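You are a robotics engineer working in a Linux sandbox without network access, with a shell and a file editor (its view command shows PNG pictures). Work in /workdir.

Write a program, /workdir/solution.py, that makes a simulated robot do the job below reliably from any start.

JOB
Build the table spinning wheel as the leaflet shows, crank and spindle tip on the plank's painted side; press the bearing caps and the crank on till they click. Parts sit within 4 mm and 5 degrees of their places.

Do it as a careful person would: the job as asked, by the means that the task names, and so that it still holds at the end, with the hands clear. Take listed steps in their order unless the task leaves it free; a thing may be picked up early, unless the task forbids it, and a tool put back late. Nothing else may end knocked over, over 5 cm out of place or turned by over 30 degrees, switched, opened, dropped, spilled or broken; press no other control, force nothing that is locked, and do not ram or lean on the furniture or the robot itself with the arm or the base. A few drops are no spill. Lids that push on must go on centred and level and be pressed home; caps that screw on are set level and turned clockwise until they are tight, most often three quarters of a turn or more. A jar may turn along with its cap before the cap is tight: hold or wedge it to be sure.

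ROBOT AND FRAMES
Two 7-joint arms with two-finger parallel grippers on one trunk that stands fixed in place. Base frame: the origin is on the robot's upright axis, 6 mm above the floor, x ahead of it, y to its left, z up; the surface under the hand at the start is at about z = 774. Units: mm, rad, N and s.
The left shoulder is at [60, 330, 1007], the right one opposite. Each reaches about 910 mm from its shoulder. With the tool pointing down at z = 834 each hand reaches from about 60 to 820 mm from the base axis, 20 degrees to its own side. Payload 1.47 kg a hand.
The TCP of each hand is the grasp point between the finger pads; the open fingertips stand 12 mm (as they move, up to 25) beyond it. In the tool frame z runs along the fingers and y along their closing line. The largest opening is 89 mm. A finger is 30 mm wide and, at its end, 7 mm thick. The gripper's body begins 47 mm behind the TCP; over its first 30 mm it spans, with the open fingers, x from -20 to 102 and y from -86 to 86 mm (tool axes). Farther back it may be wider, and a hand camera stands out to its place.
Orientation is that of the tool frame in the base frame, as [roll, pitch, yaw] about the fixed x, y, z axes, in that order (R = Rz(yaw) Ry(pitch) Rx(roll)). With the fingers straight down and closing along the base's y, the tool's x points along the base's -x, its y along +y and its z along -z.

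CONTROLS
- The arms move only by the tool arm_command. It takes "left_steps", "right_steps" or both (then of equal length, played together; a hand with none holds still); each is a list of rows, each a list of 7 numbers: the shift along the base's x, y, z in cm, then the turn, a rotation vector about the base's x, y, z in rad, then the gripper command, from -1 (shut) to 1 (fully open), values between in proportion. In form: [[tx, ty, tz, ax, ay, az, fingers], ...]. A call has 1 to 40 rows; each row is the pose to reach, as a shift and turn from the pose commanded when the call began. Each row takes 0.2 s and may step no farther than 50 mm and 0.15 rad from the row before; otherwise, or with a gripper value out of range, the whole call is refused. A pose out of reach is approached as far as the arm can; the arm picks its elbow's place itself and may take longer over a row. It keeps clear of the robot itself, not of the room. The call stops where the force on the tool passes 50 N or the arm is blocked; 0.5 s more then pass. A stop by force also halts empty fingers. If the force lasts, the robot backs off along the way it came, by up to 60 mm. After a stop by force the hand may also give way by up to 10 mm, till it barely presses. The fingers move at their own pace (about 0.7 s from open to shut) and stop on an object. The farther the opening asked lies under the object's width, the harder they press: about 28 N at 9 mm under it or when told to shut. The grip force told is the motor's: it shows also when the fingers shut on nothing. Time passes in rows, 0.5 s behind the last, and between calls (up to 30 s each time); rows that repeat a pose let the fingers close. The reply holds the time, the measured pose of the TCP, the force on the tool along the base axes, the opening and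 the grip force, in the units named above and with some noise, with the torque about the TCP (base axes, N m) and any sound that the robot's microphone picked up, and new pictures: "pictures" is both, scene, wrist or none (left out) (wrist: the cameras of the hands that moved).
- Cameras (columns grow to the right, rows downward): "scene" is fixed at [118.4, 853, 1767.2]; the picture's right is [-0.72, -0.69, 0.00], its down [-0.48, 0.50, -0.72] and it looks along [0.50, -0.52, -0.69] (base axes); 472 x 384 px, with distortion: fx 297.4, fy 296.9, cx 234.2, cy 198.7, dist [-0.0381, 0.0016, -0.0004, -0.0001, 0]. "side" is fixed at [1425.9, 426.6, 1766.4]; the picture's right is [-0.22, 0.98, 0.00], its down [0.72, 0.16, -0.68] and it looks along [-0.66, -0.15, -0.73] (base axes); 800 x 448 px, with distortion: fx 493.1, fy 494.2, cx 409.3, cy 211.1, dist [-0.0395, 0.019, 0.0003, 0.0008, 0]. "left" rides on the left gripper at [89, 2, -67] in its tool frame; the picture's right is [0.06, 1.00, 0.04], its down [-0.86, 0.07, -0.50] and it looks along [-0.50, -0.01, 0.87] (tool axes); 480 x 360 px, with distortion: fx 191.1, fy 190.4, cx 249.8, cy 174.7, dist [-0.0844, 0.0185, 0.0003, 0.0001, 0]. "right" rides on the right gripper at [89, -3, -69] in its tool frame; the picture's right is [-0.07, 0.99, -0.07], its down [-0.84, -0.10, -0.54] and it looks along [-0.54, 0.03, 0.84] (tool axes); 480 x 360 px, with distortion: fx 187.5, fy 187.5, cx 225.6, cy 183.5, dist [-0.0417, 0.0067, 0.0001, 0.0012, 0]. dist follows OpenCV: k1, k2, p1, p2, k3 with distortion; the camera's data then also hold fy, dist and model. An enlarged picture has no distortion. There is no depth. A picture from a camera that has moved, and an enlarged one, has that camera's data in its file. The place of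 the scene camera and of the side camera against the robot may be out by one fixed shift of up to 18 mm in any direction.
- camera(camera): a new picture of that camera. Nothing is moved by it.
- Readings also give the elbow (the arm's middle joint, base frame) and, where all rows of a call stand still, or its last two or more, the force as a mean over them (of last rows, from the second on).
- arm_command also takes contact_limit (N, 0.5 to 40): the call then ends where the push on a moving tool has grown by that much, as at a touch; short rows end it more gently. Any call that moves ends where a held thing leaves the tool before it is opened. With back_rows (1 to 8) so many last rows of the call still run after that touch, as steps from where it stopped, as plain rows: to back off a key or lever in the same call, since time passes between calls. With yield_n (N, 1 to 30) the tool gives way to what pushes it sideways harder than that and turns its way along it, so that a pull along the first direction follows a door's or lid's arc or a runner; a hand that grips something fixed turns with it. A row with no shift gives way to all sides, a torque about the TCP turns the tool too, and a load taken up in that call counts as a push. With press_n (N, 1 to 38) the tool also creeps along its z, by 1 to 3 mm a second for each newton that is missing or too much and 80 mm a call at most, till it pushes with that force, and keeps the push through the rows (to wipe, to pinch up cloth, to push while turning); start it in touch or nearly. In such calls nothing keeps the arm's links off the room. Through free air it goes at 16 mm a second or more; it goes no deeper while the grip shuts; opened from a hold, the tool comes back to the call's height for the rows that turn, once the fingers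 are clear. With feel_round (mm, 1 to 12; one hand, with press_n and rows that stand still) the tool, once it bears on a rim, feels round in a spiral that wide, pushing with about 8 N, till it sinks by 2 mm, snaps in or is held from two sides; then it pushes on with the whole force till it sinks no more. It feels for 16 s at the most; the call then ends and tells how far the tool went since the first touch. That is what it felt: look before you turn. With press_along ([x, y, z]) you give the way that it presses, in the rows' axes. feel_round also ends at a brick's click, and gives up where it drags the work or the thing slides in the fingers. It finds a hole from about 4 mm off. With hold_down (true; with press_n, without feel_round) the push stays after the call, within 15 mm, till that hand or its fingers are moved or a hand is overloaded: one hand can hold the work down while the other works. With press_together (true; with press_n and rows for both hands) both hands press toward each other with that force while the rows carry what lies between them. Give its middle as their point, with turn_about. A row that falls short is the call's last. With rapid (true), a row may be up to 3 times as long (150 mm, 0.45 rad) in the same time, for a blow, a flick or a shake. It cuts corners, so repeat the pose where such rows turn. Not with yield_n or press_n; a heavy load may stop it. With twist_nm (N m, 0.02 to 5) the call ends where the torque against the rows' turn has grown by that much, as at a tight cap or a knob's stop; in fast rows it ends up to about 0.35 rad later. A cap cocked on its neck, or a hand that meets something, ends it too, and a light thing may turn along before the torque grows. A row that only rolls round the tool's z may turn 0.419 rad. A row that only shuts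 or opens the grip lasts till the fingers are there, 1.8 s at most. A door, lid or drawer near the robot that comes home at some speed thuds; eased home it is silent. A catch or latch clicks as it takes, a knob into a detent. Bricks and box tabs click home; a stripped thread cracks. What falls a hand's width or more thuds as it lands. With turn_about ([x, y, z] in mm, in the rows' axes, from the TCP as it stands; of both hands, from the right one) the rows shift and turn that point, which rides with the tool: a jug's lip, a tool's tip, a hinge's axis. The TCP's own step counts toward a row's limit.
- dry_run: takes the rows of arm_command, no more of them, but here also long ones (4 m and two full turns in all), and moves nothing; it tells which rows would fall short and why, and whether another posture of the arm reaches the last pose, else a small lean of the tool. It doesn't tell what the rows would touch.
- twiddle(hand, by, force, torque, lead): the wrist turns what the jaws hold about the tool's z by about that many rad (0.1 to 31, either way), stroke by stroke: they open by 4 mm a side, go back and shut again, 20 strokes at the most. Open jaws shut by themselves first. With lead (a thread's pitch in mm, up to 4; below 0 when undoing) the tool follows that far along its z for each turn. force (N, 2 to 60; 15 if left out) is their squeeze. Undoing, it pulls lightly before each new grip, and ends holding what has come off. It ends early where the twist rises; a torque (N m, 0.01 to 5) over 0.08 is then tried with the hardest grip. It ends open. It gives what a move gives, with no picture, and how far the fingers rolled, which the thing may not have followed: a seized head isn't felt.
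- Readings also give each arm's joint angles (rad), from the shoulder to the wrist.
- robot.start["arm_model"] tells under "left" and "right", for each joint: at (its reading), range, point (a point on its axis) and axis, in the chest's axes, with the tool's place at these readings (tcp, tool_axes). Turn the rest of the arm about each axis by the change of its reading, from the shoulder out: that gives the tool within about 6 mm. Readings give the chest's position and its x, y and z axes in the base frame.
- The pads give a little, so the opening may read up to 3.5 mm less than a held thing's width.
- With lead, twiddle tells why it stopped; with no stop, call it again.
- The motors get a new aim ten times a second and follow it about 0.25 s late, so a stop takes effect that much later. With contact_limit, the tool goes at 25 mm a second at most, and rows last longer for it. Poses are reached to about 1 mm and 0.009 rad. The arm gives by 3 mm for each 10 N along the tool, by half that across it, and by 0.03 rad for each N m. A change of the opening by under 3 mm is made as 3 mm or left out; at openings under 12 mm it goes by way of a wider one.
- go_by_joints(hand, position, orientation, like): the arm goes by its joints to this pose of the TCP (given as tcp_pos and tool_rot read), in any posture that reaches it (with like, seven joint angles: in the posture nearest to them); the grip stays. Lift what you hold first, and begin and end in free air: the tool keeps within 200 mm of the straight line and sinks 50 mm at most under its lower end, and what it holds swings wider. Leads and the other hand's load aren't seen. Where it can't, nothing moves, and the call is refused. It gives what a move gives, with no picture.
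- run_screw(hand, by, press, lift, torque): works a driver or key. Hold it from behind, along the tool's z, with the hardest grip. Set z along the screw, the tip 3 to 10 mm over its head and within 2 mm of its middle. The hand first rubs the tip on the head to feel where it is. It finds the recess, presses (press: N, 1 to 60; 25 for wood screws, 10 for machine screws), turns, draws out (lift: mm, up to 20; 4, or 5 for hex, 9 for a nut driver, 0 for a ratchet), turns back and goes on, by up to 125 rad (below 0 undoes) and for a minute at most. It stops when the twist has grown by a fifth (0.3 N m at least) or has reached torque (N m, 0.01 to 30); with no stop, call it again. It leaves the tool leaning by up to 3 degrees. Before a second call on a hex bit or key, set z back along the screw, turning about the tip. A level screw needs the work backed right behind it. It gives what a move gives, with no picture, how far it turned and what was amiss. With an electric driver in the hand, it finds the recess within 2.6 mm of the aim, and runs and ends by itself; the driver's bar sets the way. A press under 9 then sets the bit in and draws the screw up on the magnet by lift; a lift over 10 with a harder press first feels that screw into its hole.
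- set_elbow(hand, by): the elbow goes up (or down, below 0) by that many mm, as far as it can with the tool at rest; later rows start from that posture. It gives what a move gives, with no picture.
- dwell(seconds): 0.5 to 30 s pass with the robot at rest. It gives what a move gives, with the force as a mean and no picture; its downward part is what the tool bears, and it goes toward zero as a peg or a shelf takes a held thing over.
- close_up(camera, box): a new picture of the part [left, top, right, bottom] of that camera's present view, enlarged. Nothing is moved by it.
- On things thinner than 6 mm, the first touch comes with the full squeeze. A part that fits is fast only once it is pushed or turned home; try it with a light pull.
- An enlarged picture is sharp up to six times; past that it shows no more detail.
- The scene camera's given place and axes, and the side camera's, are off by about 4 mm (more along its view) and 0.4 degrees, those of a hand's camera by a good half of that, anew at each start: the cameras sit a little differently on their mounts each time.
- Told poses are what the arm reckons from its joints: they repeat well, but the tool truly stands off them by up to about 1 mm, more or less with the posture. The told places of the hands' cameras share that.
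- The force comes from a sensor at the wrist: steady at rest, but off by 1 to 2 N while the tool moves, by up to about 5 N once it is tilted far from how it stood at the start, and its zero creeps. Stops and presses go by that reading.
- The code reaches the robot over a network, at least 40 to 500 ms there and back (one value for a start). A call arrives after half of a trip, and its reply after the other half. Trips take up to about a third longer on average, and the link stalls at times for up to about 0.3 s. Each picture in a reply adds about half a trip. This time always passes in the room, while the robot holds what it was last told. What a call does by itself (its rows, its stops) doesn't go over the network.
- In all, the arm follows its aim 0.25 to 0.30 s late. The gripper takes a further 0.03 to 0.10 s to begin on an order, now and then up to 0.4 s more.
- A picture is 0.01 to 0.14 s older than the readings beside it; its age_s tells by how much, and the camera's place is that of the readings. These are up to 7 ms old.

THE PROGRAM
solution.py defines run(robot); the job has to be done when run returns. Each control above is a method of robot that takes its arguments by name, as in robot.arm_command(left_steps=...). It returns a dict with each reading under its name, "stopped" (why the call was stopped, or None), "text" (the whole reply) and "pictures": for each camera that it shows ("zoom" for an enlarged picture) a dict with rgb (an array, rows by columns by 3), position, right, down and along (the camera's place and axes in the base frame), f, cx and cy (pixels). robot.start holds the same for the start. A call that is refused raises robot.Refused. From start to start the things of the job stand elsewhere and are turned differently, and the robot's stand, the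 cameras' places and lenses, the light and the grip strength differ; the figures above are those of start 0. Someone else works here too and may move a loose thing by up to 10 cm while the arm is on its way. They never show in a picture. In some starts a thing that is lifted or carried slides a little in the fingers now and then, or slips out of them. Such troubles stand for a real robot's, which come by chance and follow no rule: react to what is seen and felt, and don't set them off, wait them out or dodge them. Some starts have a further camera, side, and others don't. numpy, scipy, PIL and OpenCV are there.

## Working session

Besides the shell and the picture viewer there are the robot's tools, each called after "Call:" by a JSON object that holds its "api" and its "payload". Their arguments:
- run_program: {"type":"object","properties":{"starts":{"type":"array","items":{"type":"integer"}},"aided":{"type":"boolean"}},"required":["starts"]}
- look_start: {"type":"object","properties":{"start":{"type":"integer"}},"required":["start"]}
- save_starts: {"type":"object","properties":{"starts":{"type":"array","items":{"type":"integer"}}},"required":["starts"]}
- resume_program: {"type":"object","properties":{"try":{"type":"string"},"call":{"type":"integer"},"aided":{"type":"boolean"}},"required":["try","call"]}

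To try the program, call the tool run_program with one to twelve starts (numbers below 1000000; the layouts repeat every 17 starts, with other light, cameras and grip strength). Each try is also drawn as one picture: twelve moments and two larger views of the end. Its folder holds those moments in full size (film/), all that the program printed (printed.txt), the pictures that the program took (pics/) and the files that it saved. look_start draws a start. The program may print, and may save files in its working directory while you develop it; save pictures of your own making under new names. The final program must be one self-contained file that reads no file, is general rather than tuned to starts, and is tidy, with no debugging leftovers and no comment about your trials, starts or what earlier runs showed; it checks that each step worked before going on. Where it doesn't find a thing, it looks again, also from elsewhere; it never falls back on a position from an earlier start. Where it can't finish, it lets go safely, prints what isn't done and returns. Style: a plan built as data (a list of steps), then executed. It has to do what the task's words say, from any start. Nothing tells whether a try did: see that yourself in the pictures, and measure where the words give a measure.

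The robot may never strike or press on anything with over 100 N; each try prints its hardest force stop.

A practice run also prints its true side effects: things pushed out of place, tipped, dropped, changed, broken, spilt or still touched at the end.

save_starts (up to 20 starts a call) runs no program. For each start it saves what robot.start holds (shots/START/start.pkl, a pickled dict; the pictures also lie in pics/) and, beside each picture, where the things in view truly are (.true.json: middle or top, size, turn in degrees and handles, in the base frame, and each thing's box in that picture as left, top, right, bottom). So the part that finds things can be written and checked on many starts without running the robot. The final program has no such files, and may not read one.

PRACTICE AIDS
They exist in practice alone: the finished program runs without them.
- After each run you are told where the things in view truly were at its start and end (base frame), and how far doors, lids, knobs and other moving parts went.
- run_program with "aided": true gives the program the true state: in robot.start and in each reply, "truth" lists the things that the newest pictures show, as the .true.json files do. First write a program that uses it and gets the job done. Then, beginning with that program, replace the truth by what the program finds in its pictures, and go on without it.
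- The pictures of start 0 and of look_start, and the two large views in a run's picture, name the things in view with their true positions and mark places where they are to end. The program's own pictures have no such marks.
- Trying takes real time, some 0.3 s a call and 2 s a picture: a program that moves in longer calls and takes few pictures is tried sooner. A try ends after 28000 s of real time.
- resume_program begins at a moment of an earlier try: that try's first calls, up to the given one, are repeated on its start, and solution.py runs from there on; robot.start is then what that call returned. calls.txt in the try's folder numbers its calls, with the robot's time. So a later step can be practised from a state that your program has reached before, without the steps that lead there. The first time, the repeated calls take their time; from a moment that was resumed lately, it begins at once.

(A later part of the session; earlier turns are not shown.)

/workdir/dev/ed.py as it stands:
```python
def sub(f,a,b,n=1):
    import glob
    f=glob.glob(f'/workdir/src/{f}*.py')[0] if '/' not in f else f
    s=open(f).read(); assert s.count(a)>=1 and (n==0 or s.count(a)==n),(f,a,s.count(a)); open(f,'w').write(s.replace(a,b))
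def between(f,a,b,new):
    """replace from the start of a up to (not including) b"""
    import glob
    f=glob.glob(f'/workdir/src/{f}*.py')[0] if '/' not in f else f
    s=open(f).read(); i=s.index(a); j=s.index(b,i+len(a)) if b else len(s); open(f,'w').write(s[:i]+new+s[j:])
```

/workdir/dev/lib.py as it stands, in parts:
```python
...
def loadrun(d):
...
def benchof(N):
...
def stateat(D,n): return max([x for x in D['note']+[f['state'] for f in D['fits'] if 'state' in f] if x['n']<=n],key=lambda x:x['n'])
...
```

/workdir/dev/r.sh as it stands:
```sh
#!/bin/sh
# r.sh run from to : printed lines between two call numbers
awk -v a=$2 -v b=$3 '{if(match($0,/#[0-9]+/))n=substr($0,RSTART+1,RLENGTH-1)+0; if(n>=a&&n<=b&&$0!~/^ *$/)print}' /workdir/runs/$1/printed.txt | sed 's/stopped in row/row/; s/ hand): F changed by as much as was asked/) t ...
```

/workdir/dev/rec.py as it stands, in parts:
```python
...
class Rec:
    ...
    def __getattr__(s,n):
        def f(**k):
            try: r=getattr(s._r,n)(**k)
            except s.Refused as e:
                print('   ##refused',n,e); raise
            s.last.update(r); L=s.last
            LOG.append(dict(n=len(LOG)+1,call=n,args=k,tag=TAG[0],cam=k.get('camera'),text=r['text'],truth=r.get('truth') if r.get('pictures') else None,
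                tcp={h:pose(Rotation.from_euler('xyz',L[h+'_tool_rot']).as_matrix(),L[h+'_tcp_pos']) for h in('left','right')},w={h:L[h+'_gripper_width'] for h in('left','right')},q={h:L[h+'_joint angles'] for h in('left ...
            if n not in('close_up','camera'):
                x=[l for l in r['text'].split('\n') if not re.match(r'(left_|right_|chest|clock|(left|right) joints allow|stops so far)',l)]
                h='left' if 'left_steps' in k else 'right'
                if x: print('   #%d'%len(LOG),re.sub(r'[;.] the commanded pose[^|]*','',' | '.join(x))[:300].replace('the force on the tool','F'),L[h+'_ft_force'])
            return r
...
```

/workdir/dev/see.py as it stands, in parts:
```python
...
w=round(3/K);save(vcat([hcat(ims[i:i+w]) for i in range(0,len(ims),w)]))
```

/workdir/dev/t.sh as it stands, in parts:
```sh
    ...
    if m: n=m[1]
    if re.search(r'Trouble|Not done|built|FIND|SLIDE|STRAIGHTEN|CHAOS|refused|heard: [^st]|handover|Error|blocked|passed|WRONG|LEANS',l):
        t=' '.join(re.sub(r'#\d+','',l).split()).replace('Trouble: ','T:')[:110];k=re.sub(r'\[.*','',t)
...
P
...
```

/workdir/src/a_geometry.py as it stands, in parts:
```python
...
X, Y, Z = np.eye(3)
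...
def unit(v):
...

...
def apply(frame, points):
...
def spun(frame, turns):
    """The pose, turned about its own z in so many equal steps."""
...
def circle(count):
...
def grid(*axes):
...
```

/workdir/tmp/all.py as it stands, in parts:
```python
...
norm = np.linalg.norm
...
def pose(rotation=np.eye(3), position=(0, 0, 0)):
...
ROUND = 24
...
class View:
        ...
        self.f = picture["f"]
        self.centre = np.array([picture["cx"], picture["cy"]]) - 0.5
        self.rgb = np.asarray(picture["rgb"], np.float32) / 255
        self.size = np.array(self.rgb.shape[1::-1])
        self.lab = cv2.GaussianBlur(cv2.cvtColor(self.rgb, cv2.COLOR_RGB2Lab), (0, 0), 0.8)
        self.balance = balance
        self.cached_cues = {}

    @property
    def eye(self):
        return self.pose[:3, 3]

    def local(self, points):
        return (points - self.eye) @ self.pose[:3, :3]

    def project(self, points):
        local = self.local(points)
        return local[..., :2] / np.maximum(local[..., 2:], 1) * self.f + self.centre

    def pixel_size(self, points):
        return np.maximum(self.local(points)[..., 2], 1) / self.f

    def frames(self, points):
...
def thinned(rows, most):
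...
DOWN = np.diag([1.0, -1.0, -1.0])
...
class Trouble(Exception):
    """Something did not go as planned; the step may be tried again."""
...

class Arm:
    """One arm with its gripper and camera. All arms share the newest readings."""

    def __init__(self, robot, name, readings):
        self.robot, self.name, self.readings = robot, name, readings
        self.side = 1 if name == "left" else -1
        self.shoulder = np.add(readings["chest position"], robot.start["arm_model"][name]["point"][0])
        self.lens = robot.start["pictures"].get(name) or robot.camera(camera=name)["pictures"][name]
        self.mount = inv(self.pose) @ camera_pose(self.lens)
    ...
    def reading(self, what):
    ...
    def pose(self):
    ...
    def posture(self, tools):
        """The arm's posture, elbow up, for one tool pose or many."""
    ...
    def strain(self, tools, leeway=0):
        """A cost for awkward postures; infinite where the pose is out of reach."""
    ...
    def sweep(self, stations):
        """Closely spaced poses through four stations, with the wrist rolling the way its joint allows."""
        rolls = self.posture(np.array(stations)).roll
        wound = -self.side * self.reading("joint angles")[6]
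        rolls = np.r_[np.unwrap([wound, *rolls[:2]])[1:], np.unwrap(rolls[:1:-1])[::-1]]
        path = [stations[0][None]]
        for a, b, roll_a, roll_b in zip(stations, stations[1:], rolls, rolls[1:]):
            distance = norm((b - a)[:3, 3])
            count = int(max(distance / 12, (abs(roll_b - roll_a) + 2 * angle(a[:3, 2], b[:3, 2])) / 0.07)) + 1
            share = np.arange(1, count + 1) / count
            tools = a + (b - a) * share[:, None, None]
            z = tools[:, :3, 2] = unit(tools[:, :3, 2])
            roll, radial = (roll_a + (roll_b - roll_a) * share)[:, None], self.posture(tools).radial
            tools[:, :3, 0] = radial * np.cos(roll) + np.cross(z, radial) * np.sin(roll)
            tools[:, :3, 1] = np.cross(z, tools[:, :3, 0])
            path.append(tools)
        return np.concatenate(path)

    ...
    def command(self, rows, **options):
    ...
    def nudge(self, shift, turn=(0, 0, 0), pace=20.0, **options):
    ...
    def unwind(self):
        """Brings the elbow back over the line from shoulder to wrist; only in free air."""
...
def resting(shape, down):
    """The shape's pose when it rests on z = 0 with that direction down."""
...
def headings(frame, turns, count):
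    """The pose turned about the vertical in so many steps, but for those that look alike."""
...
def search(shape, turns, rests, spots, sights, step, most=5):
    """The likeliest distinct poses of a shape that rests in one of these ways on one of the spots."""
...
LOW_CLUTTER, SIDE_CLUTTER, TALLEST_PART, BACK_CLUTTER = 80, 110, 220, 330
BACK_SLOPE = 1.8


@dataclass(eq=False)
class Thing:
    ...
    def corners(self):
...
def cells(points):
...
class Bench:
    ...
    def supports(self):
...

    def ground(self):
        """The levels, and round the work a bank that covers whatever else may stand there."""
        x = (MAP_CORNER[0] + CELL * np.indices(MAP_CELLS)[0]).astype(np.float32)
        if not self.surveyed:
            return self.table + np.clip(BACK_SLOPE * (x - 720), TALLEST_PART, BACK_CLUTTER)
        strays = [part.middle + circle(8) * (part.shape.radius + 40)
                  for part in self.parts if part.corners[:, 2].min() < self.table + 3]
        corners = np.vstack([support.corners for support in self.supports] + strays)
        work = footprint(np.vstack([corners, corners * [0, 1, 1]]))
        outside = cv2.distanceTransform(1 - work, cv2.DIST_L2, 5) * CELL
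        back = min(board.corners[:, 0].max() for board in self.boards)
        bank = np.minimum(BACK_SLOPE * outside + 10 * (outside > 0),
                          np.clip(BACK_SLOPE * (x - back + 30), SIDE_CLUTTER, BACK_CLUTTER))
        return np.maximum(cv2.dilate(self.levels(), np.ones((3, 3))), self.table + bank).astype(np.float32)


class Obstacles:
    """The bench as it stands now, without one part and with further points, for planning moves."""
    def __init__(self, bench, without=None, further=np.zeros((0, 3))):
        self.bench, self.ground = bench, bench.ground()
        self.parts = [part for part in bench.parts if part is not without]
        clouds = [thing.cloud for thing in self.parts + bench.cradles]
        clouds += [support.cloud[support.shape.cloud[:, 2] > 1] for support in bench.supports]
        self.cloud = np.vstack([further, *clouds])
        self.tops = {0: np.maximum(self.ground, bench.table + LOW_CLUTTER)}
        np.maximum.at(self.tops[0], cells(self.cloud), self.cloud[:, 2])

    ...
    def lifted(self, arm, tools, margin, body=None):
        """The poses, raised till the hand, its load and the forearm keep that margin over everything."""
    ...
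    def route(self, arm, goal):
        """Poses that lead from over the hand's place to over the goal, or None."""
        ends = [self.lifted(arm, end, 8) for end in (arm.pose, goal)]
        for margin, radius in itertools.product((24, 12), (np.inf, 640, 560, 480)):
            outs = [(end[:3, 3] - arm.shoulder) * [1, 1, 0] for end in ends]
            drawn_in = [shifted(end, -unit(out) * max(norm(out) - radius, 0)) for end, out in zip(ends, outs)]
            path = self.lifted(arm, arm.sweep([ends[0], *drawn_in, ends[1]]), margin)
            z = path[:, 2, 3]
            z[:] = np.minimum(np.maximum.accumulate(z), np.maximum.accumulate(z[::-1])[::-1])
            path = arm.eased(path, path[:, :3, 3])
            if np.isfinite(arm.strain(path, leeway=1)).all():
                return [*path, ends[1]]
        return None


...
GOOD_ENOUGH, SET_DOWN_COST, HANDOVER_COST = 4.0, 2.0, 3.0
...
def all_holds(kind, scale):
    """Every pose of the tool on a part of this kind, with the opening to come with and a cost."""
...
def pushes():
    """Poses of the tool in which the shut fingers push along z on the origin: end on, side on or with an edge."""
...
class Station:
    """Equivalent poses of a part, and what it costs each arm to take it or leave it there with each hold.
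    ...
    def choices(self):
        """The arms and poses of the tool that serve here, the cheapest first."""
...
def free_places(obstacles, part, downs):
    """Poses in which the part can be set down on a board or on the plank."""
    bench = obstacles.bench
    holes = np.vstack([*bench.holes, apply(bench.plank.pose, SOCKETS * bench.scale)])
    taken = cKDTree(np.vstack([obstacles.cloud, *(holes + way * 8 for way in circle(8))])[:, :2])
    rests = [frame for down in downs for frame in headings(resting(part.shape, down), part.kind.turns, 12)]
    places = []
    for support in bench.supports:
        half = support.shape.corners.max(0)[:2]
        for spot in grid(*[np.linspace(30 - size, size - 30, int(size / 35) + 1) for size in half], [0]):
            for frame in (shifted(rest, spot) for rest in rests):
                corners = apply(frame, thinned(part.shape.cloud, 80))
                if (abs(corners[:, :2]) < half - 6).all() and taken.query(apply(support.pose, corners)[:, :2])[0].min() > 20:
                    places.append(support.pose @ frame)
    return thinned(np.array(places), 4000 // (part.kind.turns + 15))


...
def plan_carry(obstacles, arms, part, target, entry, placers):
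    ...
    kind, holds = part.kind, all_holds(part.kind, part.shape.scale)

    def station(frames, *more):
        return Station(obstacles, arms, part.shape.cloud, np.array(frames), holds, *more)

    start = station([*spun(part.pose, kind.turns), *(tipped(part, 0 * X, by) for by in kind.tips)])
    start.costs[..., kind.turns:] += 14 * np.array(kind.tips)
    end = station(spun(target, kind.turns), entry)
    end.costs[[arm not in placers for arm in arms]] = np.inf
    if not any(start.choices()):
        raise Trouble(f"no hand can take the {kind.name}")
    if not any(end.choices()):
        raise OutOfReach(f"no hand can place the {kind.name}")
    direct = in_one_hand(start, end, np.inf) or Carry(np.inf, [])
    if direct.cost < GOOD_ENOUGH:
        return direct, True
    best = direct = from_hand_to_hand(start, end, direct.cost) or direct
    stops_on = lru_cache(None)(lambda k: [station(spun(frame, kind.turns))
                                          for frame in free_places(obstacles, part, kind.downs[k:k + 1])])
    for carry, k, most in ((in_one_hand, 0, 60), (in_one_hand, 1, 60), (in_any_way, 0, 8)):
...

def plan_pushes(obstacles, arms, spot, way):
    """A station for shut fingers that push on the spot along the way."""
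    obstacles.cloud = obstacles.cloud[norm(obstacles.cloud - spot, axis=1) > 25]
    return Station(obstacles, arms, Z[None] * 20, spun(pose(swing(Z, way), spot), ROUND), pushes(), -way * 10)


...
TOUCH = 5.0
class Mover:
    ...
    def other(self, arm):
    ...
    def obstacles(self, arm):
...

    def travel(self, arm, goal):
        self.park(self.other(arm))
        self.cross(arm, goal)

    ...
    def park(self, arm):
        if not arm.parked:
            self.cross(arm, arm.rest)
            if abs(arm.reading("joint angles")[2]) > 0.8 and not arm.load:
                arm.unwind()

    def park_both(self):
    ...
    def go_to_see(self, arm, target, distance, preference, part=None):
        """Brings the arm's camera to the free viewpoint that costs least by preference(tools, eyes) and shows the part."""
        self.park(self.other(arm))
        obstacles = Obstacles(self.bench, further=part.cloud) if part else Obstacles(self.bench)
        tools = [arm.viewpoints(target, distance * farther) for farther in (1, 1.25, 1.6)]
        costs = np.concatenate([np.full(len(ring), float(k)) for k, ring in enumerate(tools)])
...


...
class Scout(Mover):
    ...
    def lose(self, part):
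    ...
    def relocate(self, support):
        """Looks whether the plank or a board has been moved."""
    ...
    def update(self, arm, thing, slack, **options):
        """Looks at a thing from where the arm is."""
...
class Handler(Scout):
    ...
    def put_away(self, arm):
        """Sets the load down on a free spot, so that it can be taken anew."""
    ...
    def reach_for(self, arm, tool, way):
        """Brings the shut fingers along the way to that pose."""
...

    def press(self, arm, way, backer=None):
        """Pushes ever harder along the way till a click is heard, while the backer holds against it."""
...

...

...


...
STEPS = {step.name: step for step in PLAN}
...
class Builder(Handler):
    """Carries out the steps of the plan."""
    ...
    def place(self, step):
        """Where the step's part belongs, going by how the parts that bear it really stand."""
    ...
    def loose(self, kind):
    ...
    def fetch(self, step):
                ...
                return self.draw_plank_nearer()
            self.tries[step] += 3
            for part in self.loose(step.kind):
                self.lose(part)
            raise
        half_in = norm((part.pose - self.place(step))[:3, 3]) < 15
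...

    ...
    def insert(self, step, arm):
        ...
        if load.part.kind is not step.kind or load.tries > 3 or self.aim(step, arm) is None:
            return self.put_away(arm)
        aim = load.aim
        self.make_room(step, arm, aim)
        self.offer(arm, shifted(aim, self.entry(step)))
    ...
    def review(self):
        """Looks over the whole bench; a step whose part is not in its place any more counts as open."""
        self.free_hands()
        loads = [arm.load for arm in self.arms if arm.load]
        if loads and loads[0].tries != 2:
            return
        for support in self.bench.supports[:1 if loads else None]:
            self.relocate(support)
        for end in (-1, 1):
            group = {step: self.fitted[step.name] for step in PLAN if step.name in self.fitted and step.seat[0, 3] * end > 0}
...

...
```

View /workdir/tmp/a.png

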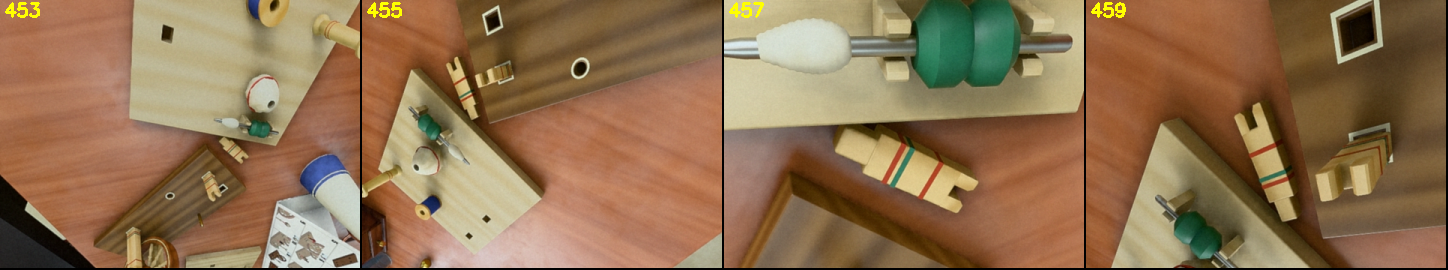

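```bash
cd /workdir && export OMP_NUM_THREADS=1 OPENBLAS_NUM_THREADS=1; cat >> dev/lib.py <<'E'
def builderat(D,n):
    """the builder as it was after call n (without load)"""
    N=stateat(D,n);r=type('F',(),{})();r.start=D['start'];w=Builder(r);w.bench=benchof(N);w.fitted={k:w.bench.parts[i] for k,i in N['fitted'].items()};w.clicked=N['clicked'];l=D['log'][n-1]
    for a in w.arms:
        T=l['tcp'][a.name];a.readings.update({a.name+'_tcp_pos':T[:3,3],a.name+'_tool_rot':Rotation.from_matrix(T[:3,:3]).as_euler('xyz'),a.name+'_gripper_width':l['w'][a.name],a.name+'_joint angles':l['q'][a.name]});a.asked_opening=a.opening;a.correction=N['fix'][a.name];a.balance=N['bal'][a.name]
    return w
E
cat > tmp/t1.py <<'E'
exec(open('dev/lib.py').read())
for run,n,k in(('023_start36',615,1),('023_start35',513,0),('023_start35',280,0),('023_start35',279,0)):
    D=loadrun('runs/'+run);w=builderat(D,n);a=w.arms[k];p=a.posture(a.pose)
    print(run,n,a.pose[:3,3],a.pose[:3,2],a.reading('joint angles'),[round(float(x),2) for x in p[:4]],p.wrist,a.strain(a.pose),a.strain(a.pose,1),[x.parked for x in w.arms])
    o=w.obstacles(a);ends=[o.lifted(a,e,8) for e in(a.pose,a.rest)];path=o.lifted(a,a.sweep([ends[0],*ends,ends[1]]),24);bad=np.isinf(a.strain(path,1));P=a.posture(path)
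    print(np.flatnonzero(bad),len(path));print(np.c_[P.stretch,P.bend,P.twist,P.wrist,norm((P.wrist-a.shoulder)[:,:2],axis=1)][bad][::4])
E
python3 tmp/t1.py; sh dev/r.sh 023_start35 501 514 | cut -c1-130; sh dev/r.sh 023_start35 78 420 | grep -vE "slab|see (wheel|plank)" | awk '!/best/ || $NF!="" ' | sed 's/ r\[[^]]*\]//' | cut -c1-110 | awk '/best/{n++; if(n>8 && $0!~/ 0\.(3[6-9]|[4-9][0-9]) /) next} {print}' | head -70
```

```text
023_start36 615 [ 296.1  -43.8 1111.7] [ 0.3   0.17 -0.94] [ 0.32 -0.71  0.44  2.28  0.24  1.18 -1.44] [383.36, 1.16, 0.16, -1.09] [ 185.66 -148.55 1320.31] 0.40539878794166523 0.40539878794166523 [np.True_, np.False_]
[10 11 12 13 14 15 16 17 18 19] 55
[[ 368.99    1.27    0.03  206.18 -225.44 1329.11  179.81]
 [ 370.53    1.32    0.02  217.35 -256.01 1334.05  173.97]
 [ 376.66    1.36    0.06  231.03 -285.47 1339.48  176.83]]
023_start35 513 [ 319.1   94.9 1034.7] [ 0.38  0.09 -0.92] [ 0.08 -0.81  0.68  2.47  0.19  1.09  1.86] [337.8, 1.15, 0.41, -2.38] [ 191.81  141.53 1254.49] 0.4881303390722205 0.4881303390722205 [np.False_, np.True_]
[12 13 14 15 16] 51
[[ 322.01    1.19    0.22  217.82  243.8  1274.15  179.78]
 [ 329.19    1.2     0.15  230.88  276.14 1283.18  179.14]]
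023_start35 280 [ 448.5 -108.2 1001.8] [ 0.36  0.06 -0.93] [ 3.06 -0.87 -1.56  1.63 -1.24  1.59 -0.14] [516.27, 1.06, 0.39, 0.56] [ 328.72  -53.8  1224.02] 0.055762007481832625 0.055762007481832625 [np.False_, np.True_]
[] 67
[]
023_start35 279 [ 474.   -83.2 1003. ] [ 0.01 -0.39 -0.92] [ 2.72 -0.48 -1.84  1.83 -0.25  0.88  1.46] [492.62, 0.91, 0.38, -1.05] [ 404.11   45.71 1215.57] 0.10474821243891137 0.10474821243891137 [np.False_, np.True_]
[] 65
[]
 #501 see bearing cap 0.15 d[ 0.8 -0.3 -3.3] r[-1. -4. 2.3] err [ -85.5 -408.7 114.3]
 #501 FIND bearing cap [482.6 493.2 902. ]
 #502 hardest press of base, trunk or arm so far: 35 N [0.7, -1.1, 0.2]
 #504 hardest press of base, trunk or arm so far: 35 N [0.7, -0.9, -0.3]
 #505 best [461.8 505. 813.9] [-0. -1. -0.2] 0.46 err [-0.2 1. -0.1]
 #506 hardest press of base, trunk or arm so far: 35 N [0.6, -0.9, 0.1]
 #508 hardest press of base, trunk or arm so far: 35 N [0.6, -0.9, 0.1]
 #509 best [462. 504.1 814.4] [-0. -1. -0.2] 0.61 err [0. 0.1 0.4]
== #509 t=1790 rear cap
 #510 hardest press of base, trunk or arm so far: 35 N [0.4, -0.9, -0.2]
 #512 hardest press of base, trunk or arm so far: 35 N [0.6, -1.5, 0.0]
 #513 see tall post 0.64 d[ 0.1 -0.2 -0.6] r[ 0. -0.2 -0.3] err [-0.1 -0.1 0.4]
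 pick left lean [58, 45] open 45
Trouble: the left hand has no free way
== #513 review
 #514 hardest press of base, trunk or arm so far: 35 N [0.8, -1.0, 0.1]
 #82 FIND tall post [549.4 477.7 955.2]
 #90 best [629.4 627. 794. ] [-1. 0.1 -0. ] 0.30 err [ 39.4 45. -63. ]
 #94 best [629.9 614.4 814. ] [-1. -0.1 -0. ] 0.32 err [ 39.9 32.4 -43. ]
 #94 best [698.5 435.6 812.2] [ 0.1 -1. -0.1] 0.29 err [131.5 -86.4 -39.8]
 #98 best [722.1 435.3 796.6] [-1. -0. -0.] 0.22 err [155.1 -86.7 -55.4]
 #102 best [479.4 528.3 818.9] [-1. 0.1 0. ] 0.38 err [-87.6 6.3 -33.1]
 #106 best [478.5 523. 819.2] [-1. 0.1 0. ] 0.33 err [-88.5 1. -32.8]
 #106 best [486.5 547.2 819. ] [-1. -0.1 -0. ] 0.36 err [-80.5 25.2 -33. ]
 #110 best [484.9 541. 820.6] [-1. -0.1 -0. ] 0.34 err [-82.1 19. -31.4]
== #168 t=652 rear tall post
 pick left lean [0, 0] open 25
 #171 see tall post 0.40 d[-0.2 2.3 0. ] err [-2.5 -4.6 -1.5]
 #178 see HELD tall post 0.70 d[10.1 -0.6 -0. ] err [-1.2 -0.6 -1.1]
 #186 see HELD tall post 0.69 d[ 0.2 0.2 -0.2] err [-0.7 0.2 -0.6]
 #191 row 7 (left) touch [0.3, -0.3, 0.8]
 #193 the left tool went since the first touch: [-1.6, 1.4, -3.2] [-1.1, -2.0, 7.5]
 #193 short 5.1 w 14.8
 #194 see HELD tall post 0.73 d[-0.6 -0.1 -2.4] err [-0.5 0.6 -1.6]
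Trouble: the rear tall post does not go in
== #194 review
 #201 see HELD tall post 0.71 d[ 0.6 0.1 -0.7] err [-0.1 0.3 -2.1]
 #206 row 8 (left) touch [0.1, -0.3, 0.2]
 #208 the left tool went since the first touch: [-1.4, 1.3, -3.1] [-0.5, -1.4, 7.9]
 #208 short 3.7 w 14.8
 #209 see HELD tall post 0.72 d[ 1.7 -0. -4.7] err [-0.1 0.7 -0.6]
Trouble: the rear tall post does not go in
== #209 review
 #215 FIND tall post [549.4 477.7 955.2]
 #227 best [719.2 494.9 817.7] [ 0. -1. 0.] 0.40 err [ 148.2 76.9 -268.3]
 #239 best [478.2 531.5 820.5] [-1. 0.1 0. ] 0.39 err [ 86.2 120.5 -300.5]
 #243 best [487. 554.3 820.5] [-1. -0.1 -0. ] 0.37 err [ 54. 56.3 -148.5]
 #277 best [ 512.2 -136.8 810.1] [-1. -0.1 -0.1] 0.36 err [ -7.8 28.2 -17.9]
 #280 left hand out of reach, approached as far as the arm can: row 20 (row 20: joint 1 at its end (1 is at th
Trouble: the left arm fell short
== #280 review
 #284 FIND tall post [549.4 477.7 955.2]
 #304 best [709.2 448. 820.6] [-1. 0. 0.] 0.36 err [ 97.2 81. -195.4]
 #311 the left forearm leant on something, up to 34 N | heard: thud, thud | hardest press of base, trunk or ar
 #312 the left forearm leant on something, up to 35 N | hardest press of base, trunk or arm so far: 35 N [3.8,
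 #313 best [478.2 531.1 820.6] [-1. 0.1 0. ] 0.39 err [ 86.2 272.1 13.6]
 #314 the left forearm leant on something, up to 34 N | hardest press of base, trunk or arm so far: 35 N [0.4,
 #315 hardest press of base, trunk or arm so far: 35 N [0.3, -0.4, -0.2]
 #317 hardest press of base, trunk or arm so far: 35 N [0.5, -0.6, -0.5]
 #318 best [487.1 554.1 820.8] [-1. -0.1 -0. ] 0.37 err [ 89.1 22.1 -161.2]
 #319 hardest press of base, trunk or arm so far: 35 N [0.4, -1.0, -0.5]
 #321 hardest press of base, trunk or arm so far: 35 N [0.1, -0.8, -0.2]
 #323 hardest press of base, trunk or arm so far: 35 N [0.3, -0.9, -0.1]
 #325 hardest press of base, trunk or arm so far: 35 N [0.6, -0.9, -0.3]
 #327 hardest press of base, trunk or arm so far: 35 N [0.4, -1.0, -0.3]
 #329 hardest press of base, trunk or arm so far: 35 N [0.6, -0.8, -0.5]
 #330 best [392.6 257.4 797.8] [ 0. -1. 0.] 0.45 err [ 0.6 -1.6 -9.2]
 #331 hardest press of base, trunk or arm so far: 35 N [0.4, -0.9, -0.1]
 #333 hardest press of base, trunk or arm so far: 35 N [0.6, -0.7, -0.6]
 #334 best [392.4 257.5 806. ] [ 0.1 -1. 0.2] 0.62 err [ 0.4 -1.5 -1. ]
 #335 hardest press of base, trunk or arm so far: 35 N [0.3, -0.9, -0.5]
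 #336 hardest press of base, trunk or arm so far: 35 N [0.5, -0.8, -0.3]
 #337 see HELD tall post 0.28 d[-0.2 -0.2 0.4] err [ 46.2 -20.3 0. ]
 #339 hardest press of base, trunk or arm so far: 35 N [0.4, -0.8, -0.2]
 #340 hardest press of base, trunk or arm so far: 35 N | row 10 (left) touch [0.4, -0.8, 0.3]
 #340 short -1.6 w 14.8
 #341 hardest press of base, trunk or arm so far: 35 N [0.5, -0.9, 0.0]
 #342 hardest press of base, trunk or arm so far: 35 N [0.7, -0.9, -0.3]
 #343 hardest press of base, trunk or arm so far: 35 N [0.6, -1.0, -0.2]
 #344 see tall post 0.25 d[-0.7 -0.4 0. ] err [ 14.9 -21.2 42.2]
 #345 hardest press of base, trunk or arm so far: 35 N [0.5, -0.8, -0.2]
 #347 hardest press of base, trunk or arm so far: 35 N [0.6, -0.7, -0.1]
 #348 see tall post 0.06 d[ 0.1 -0. 0.1] err [ 14.9 -21.2 42.2]
 #348 see tall post 0.09 d[ 0.4 -1.7 0.3] err [ 14.9 -21.2 42.2]
 #348 see tall post 0.05 d[0.5 0.5 0.1] err [ 14.9 -21.2 42.2]
Trouble: the rear tall post is gone from its place
```

```bash
cd /workdir && export OMP_NUM_THREADS=1 OPENBLAS_NUM_THREADS=1; sed -i "s/(left|right) joints allow|stops so far)/(left|right) joints allow|stops so far|hardest press)/" dev/rec.py; sed -i 's/|WRONG|LEANS/|WRONG|LEANS|leant|unwind/' dev/t.sh; cat > tmp/t1.py <<'E'
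exec(open('dev/lib.py').read())
D=loadrun('runs/023_start35');w=builderat(D,200);a=w.arms[0]
for n in(171,178,186,194,201,209):
    print(n,[(t['centre'],t['yaw'],t['size'][2]) for t in D['log'][n-1]['truth'] if t['name']=='tall post'],D['log'][n-1]['tcp']['left'][:3,3])
print(w.place(STEPS['rear tall post'])@[0,0,69*w.bench.scale,1])
for l in D['log'][245:313]:
    if 'left_steps' in l['args']:
        e=np.array(eval(re.search(r'left_elbow: (.*)',l['text'])[1]));p=a.posture(l['tcp']['left'])
        print(l['n'],np.round(l['q']['left'],1),'roll %.1f'%p.roll,'out %d'%norm((p.wrist-a.shoulder)[:2]),(e-p.elbow).round()) if l['n']<283 or l['n']>305 else 0
E
python3 tmp/t1.py;  rm -f tmp/a.png; python3 dev/see.py 023_start35 84- 86- 171 194; cat > dev/elbow.py <<'E'
exec(open('dev/lib.py').read())
for r in sys.argv[1:]:
    D=loadrun(r);w=builderat(D,len(D['log']));o=[]
    for a in w.arms:
        R=[(l['n'],l['q'][a.name][2],l['q'][a.name][0],(np.array(eval(re.search(a.name+r'_elbow: (.*)',l['text'])[1]))-a.posture(l['tcp'][a.name]).elbow)[2]) for l in D['log'] if a.name+'_steps' in l['args']]
        R=np.array(R);o.append('j3 %.1f j1 %.1f low %d@%d n>0.8:%d'%(abs(R[:,1]).max(),abs(R[:,2]).max(),R[:,3].min(),R[R[:,3].argmin(),0],(abs(R[:,1])>.8).sum()))
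    print(r[5:],*o,sep=' | ')
E
python3 dev/elbow.py runs/022_* runs/023_*
```

```text
171 [([590.0, 582.0, 857.0], 70.0, 129.0), ([567.0, 522.0, 852.0], 70.0, 129.0)] [587.4 575.2 956.2]
178 [([590.0, 582.0, 857.0], 69.0, 129.0), ([567.0, 522.0, 852.0], 69.0, 129.0)] [587.2 577.3 907.6]
186 [([410.0, 154.0, 894.0], -24.0, 129.0), ([351.0, 178.0, 880.0], -22.0, 129.0)] [397.9 158.8 943.8]
194 [([408.0, 154.0, 875.0], -25.0, 129.0), ([346.0, 182.0, 863.0], -25.0, 129.0)] [396.8 159.8 921.6]
201 [([409.0, 153.0, 897.0], -24.0, 129.0), ([348.0, 180.0, 884.0], -23.0, 129.0)] [397.4 158.  943.1]
209 [([410.0, 152.0, 875.0], -24.0, 129.0), ([347.0, 181.0, 862.0], -25.0, 129.0)] [399.5 157.8 918.7]
[403.93 156.71 860.2    1.  ]
246 [ 0.4 -0.5 -0.6  2.4 -0.7  1.1 -0.7] roll 0.9 out 282 [-16.  80. -10.]
248 [ 0.4  0.1 -0.4  1.6  0.4  1.3  1. ] roll -1.0 out 416 [ 0. -6.  0.]
250 [ 0.7 -0.   0.   1.8 -0.5  1.2  0.7] roll -0.7 out 391 [-1.  0.  0.]
252 [ 0.5 -0.5 -0.4  2.   0.2  1.5  1.7] roll -1.5 out 271 [ 0. 67. -7.]
254 [ 1.4 -0.3 -0.2  1.9 -0.5  1.7 -1.2] roll 1.3 out 299 [24. 12. -1.]
256 [ 0.9 -0.1 -0.6  2.1  0.3  0.9  0.9] roll -0.9 out 361 [ 6. 22. -1.]
258 [ 1.1 -0.1 -0.4  2.1 -0.5  1.  -0.7] roll 0.8 out 364 [ 9. 10.  0.]
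260 [ 0.5  0.6 -0.5  1.1  1.   1.5 -1.2] roll 1.1 out 552 [ -3. -36.  -7.]
262 [ 1.5  0.3 -0.7  1.5 -0.2  1.   0.3] roll -0.4 out 477 [-34. -26.  -4.]
264 [ 1.5 -0.6 -1.6  1.4 -0.6  1.8  0.4] roll 0.0 out 438 [-45. 110. -38.]
270 [ 2.7 -1.  -1.8  1.4 -0.7  1.   0.2] roll 0.4 out 535 [ 72. 127. -75.]
272 [ 2.8 -0.8 -1.9  1.4 -0.9  1.1  0.2] roll 0.3 out 523 [ 80. 103. -55.]
274 [ 2.2 -0.5 -1.3  1.7 -0.2  1.3  1.3] roll -0.9 out 383 [ 86.  83. -29.]
276 [ 2.6 -0.7 -1.1  2.  -0.8  1.2 -0.4] roll 0.9 out 343 [164.  31. -50.]
278 [ 2.7 -0.5 -1.8  1.8 -0.2  0.9  1.5] roll -1.0 out 446 [ 76.  80. -25.]
280 [ 3.1 -0.9 -1.6  1.6 -1.2  1.6 -0.1] roll 0.6 out 468 [158.  65. -83.]
281 [ 3.1 -0.9 -1.6  1.6 -1.2  1.6 -0.1] roll 0.6 out 468 [158.  64. -83.]
307 [ 2.  -1.3 -1.2  1.7 -1.7  1.6  0.4] roll 0.1 out 446 [  52.  219. -173.]
309 [ 1.  -1.5 -0.7  2.  -0.7  1.9  2.6] roll -1.4 out 259 [ -69.  332. -213.]
311 [ 2.3 -1.3 -0.7  1.8 -1.1  2.6 -0.3] roll 1.3 out 272 [ 268.  164. -165.]
312 [ 2.3 -1.3 -0.7  1.8 -1.1  2.7 -0.3] roll 1.3 out 269 [ 269.  165. -165.]
022_start25 | j3 1.1 j1 1.1 low -28@471 n>0.8:58 | j3 2.0 j1 1.8 low -59@36 n>0.8:16
022_start27 | j3 1.3 j1 1.2 low -15@19 n>0.8:2 | j3 0.8 j1 0.8 low -10@40 n>0.8:0
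022_start28 | j3 2.0 j1 1.2 low -77@84 n>0.8:46 | j3 0.8 j1 0.9 low -22@302 n>0.8:0
022_start30 | j3 2.4 j1 2.4 low -92@276 n>0.8:62 | j3 2.0 j1 1.6 low -15@468 n>0.8:1
022_start33 | j3 0.9 j1 1.0 low -17@424 n>0.8:2 | j3 0.8 j1 0.9 low -31@39 n>0.8:3
022_start40 | j3 1.0 j1 1.1 low -21@254 n>0.8:19 | j3 0.8 j1 0.8 low -19@459 n>0.8:0
022_start43 | j3 0.8 j1 0.9 low -23@360 n>0.8:0 | j3 0.8 j1 0.8 low -7@36 n>0.8:0
022_start46 | j3 1.1 j1 0.8 low -78@278 n>0.8:3 | j3 1.0 j1 0.9 low -21@20 n>0.8:2
023_start34 | j3 0.8 j1 1.1 low -5@260 n>0.8:0 | j3 2.3 j1 1.7 low -114@160 n>0.8:65
023_start35 | j3 1.9 j1 3.1 low -311@289 n>0.8:70 | j3 0.8 j1 0.9 low -9@946 n>0.8:1
023_start36 | j3 0.8 j1 1.4 low -22@804 n>0.8:8 | j3 1.1 j1 1.4 low -90@776 n>0.8:13
023_start37 | j3 1.0 j1 0.8 low -110@735 n>0.8:12 | j3 0.8 j1 0.9 low -13@547 n>0.8:0
023_start39 | j3 0.7 j1 0.8 low -18@505 n>0.8:0 | j3 1.3 j1 0.7 low -15@1 n>0.8:2
023_start41 | j3 0.6 j1 0.8 low -14@282 n>0.8:0 | j3 0.5 j1 0.7 low -7@242 n>0.8:0
```

View /workdir/tmp/a.png

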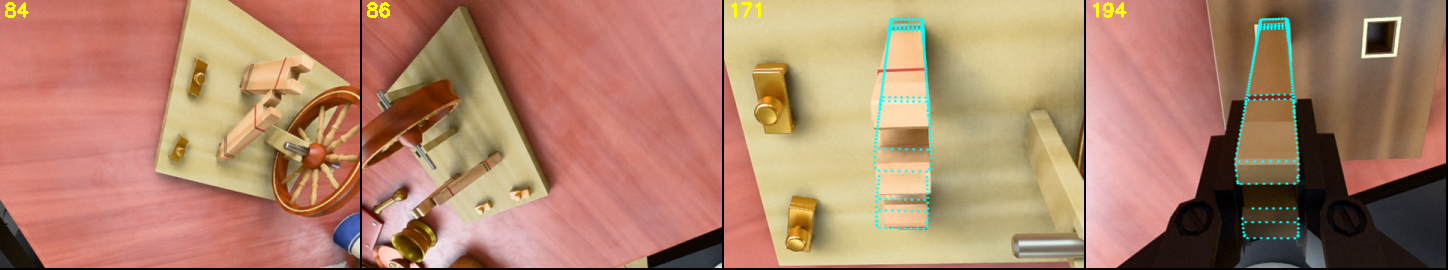

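```bash
cd /workdir && export OMP_NUM_THREADS=1 OPENBLAS_NUM_THREADS=1
cat > tmp/e.py <<'E'
exec(open('dev/ed.py').read())
# posture
sub('f_','''    @property
    def dropped(self):''','''    @property
    def wound(self):
        """Whether the upper arm has turned so far about itself that the elbow may swing down."""
        return abs(self.reading("joint angles")[2]) > 0.95

    @property
    def dropped(self):''')
sub('f_','''        wound = -self.side * self.reading("joint angles")[6]
        rolls = np.r_[np.unwrap([wound, *rolls[:2]])''','''        rolled = -self.side * self.reading("joint angles")[6]
        rolls = np.r_[np.unwrap([rolled, *rolls[:2]])''')
sub('j_','''    def travel(self, arm, goal):
        self.park(self.other(arm))
''','''    def make_ready(self, arm):
        """Gives the arm the bench to itself, in a good posture."""
        self.park(self.other(arm))
        if arm.wound and not arm.load:
            self.park(arm)

    def travel(self, arm, goal):
        self.make_ready(arm)
''')
sub('j_','''            if abs(arm.reading("joint angles")[2]) > 0.8 and not arm.load:
                arm.unwind()
''','''            if arm.wound and not arm.load:
                with suppress(self.robot.Refused):
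                    arm.unwind()
''')
sub('j_','''shows the part."""
        self.park(self.other(arm))
''','''shows the part."""
        self.make_ready(arm)
''')
# route
sub('h_','''        for margin, radius in itertools.product((24, 12), (np.inf, 640, 560, 480)):
            outs = [(end[:3, 3] - arm.shoulder) * [1, 1, 0] for end in ends]
            drawn_in = [shifted(end, -unit(out) * max(norm(out) - radius, 0)) for end, out in zip(ends, outs)]
            path = self.lifted(arm, arm.sweep([ends[0], *drawn_in, ends[1]]), margin)
''','''        outs = [(end[:3, 3] - arm.shoulder) * [1, 1, 0] for end in ends]
        for margin, span in itertools.product((24, 12), ROUTE_SPANS):
            turns = [shifted(end, unit(out) * np.clip(norm(out), *span) - out) for end, out in zip(ends, outs)]
            path = self.lifted(arm, arm.sweep([ends[0], *turns, ends[1]]), margin)
''')
sub('h_','BACK_SLOPE = 1.8\n','BACK_SLOPE = 1.8\nROUTE_SPANS = (0, np.inf), (0, 640), (0, 560), (0, 480), (530, 560), (600, 640), (680, 700)  # from the shoulder\n')
# review with a load
sub('m_','''        if loads and loads[0].tries != 2:
            return
        for support in self.bench.supports[:1 if loads else None]:
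            self.relocate(support)
''','''        if loads:
            return self.relocate(self.bench.plank) if loads[0].tries == 2 else None
        for support in self.bench.supports:
            self.relocate(support)
''')
sub('m_','''"""Looks over the whole bench; a step whose part is not in its place any more counts as open."""''','''"""Looks over the bench, unless a load blocks the view; a step whose part has left its place counts as open."""''')
sub('m_','''            return self.put_away(arm)
''','''            self.put_away(arm)
            raise Trouble(f"the {load.part.kind.name} has to be taken anew")
''')
# set-down places
between('i_','''    taken = cKDTree(np.vstack([obstacles.cloud''','''    return thinned(np.array(places)''','''    holes, things = cKDTree(holes), cKDTree(obstacles.cloud)
    rests = [frame for down in downs for frame in headings(resting(part.shape, down), part.kind.turns, 12)]
    places = []
    for support in bench.supports:
        half = support.shape.corners.max(0)[:2]
        for spot in grid(*[np.linspace(30 - size, size - 30, int(size / 25) + 1) for size in half], [0]):
            for frame in (shifted(rest, spot) for rest in rests):
                points = apply(frame, thinned(part.shape.cloud, 300))
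                low = points[points[:, 2] < 25]
                if ((abs(low[:, :2]) < half - 6).all() and holes.query(apply(support.pose, low))[0].min() > 25
                        and things.query(apply(support.pose, points), distance_upper_bound=21)[0].min() > 20):
                    places.append(support.pose @ frame)
''')
sub('i_','''    end.costs[[arm not in placers for arm in arms]] = np.inf
    if not any(start.choices()):
        raise Trouble(''','''    end.costs[[arm not in placers for arm in arms]] = np.inf
    end.costs += np.maximum(holds.costs - GOOD_ENOUGH, 0)[:, None]
    if not any(start.choices()):
        raise Hemmed(''')
sub('f_','''class Arm:''','''class Hemmed(Trouble):
    """There is no room for the fingers round a part."""


class Arm:''')
sub('i_','''def plan_pushes(obstacles, arms, spot, way):''','''def plan_shove(obstacles, arms, part):
    """The arm, the pose of its shut fingers on top of a part that is hemmed in, and the shift that frees the part."""
    cloud, things = thinned(part.cloud, 300), cKDTree(obstacles.cloud)
    spot = part.cloud[np.argmax(part.cloud[:, 2] - norm((part.cloud - cloud.mean(0))[:, :2], axis=1))]

    def crowding(points):
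        return np.mean((points[:, 2] < obstacles.ground[cells(points)] - 3) | (things.query(points)[0] < 3))

    shifts = [way * length for length in (15, 30, 50, 80) for way in circle(16)
              if all(crowding(cloud + way * gone) <= crowding(cloud) + 0.01 for gone in range(5, length + 1, 5))]
    shifts.sort(key=lambda shift: sum(crowding(cloud + shift + way * 25) for way in circle(8)) + norm(shift) / 200)
    for shift in shifts:
        freed = spun(shifted(part.pose, shift), part.kind.turns)
        if any(Station(obstacles, arms, part.shape.cloud, freed, all_holds(part.kind, part.shape.scale)).choices()):
            for arm, tool in Station(obstacles, arms, Z[None] * 20, spun(pose(DOWN, spot), ROUND), pushes(), shift).choices():
                return arm, tool, shift
    raise Trouble(f"the {part.kind.name} cannot be freed")


def plan_pushes(obstacles, arms, spot, way):''')
sub('l_','''    def press(self, arm, way, backer=None):''','''    def shove(self, part):
        """Slides a part into the open under the fingertips."""
        self.lose(part)
        arm, tool, shift = plan_shove(Obstacles(self.bench, part), self.arms, part)
        self.make_ready(arm)
        self.reach_for(arm, shifted(tool, Z * 3), -Z)
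        arm.nudge(-Z * 7, pace=1.5, contact_limit=2)
        shares = np.clip(np.arange(-3, 21) / 20, 0, 1)
        arm.command(np.outer(shares, [*shift, 0, 0, 0]), press_n=TOUCH, press_along=(-Z).tolist())
        arm.way_back = [shifted(arm.pose, Z * 10)]

    def press(self, arm, way, backer=None):''')
sub('h_','''    def ground(self):''','''    def ground(self, parts):''')
sub('h_','for part in self.parts if part.corners','for part in parts if part.corners')
sub('h_','bench.ground()','bench.ground(bench.parts + [without] * bool(without))')
sub('m_','''            self.tries[step] += 3
            for part''','''            self.tries[step] += 3
            if isinstance(trouble, Hemmed) and self.tries[step] > 6:
                self.shove(self.loose(step.kind)[0])
            for part''')
E
python3 tmp/e.py; sed -n 1,22p src/a_geometry.py; cat dev/resume.py | cut -c1-200 | head -20
```

```text
"""Builds the table spinning wheel with two arms, guided by the hand cameras.

Lengths are in mm, angles in rad, forces in N; a pose is a 4 x 4 matrix in the base frame.
"""
import heapq
import itertools
import re
from collections import Counter, namedtuple
from dataclasses import dataclass
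from functools import cached_property, lru_cache

import cv2
import numpy as np
from scipy.optimize import least_squares
from scipy.spatial import ConvexHull, cKDTree
from scipy.spatial.transform import Rotation

# ---------------------------------------------------------------------------- poses

X, Y, Z = np.eye(3)
PI = np.pi
norm = np.linalg.norm
# resume.py run call -> tmp/resume.py (replaces survey by the recorded state)
import pickle,sys,base64
D=pickle.load(open(f'/workdir/runs/{sys.argv[1]}/log.pkl','rb'));N=[x for x in D['note'] if x['n']==int(sys.argv[2])][-1]
open('/workdir/tmp/resume.py','w').write('''
def _restore(w):
    import pickle,base64
    N=pickle.loads(base64.b64decode(%r));b=w.bench;s=b.scale=N['s'];b.table=N['table'];b.plank=Thing(plank_shape(s),N['P']);b.surveyed=True
    K={x.kind.name:x.kind for x in PLAN};b.boards=[Thing(slab_shape(s,*BOARD_SIZE),p) for p in N['boards']];b.parts=[Thing(K[n].shape(s),p,K[n]) for n,p in N['parts']]
    b.holes=N['holes'];b.cradles=[Thing(cradle_shape(s,*(WHEEL if big else SPINDLE).cradle),p) for big,p in N['cradles']]
    for a in w.arms: a.correction=N['fix'][a.name];a.balance=N['bal'][a.name]
    w.placer=w.arms[N.get('placer') or 0];w.latest=max(w.arms,key=lambda a:(not a.parked,a is w.placer))
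    w.clicked=N.get('clicked',set());w.fitted={k:b.parts[i] for k,i in N['fitted'].items()}
Scout.survey=_restore
'''%base64.b64encode(pickle.dumps(N)))
```

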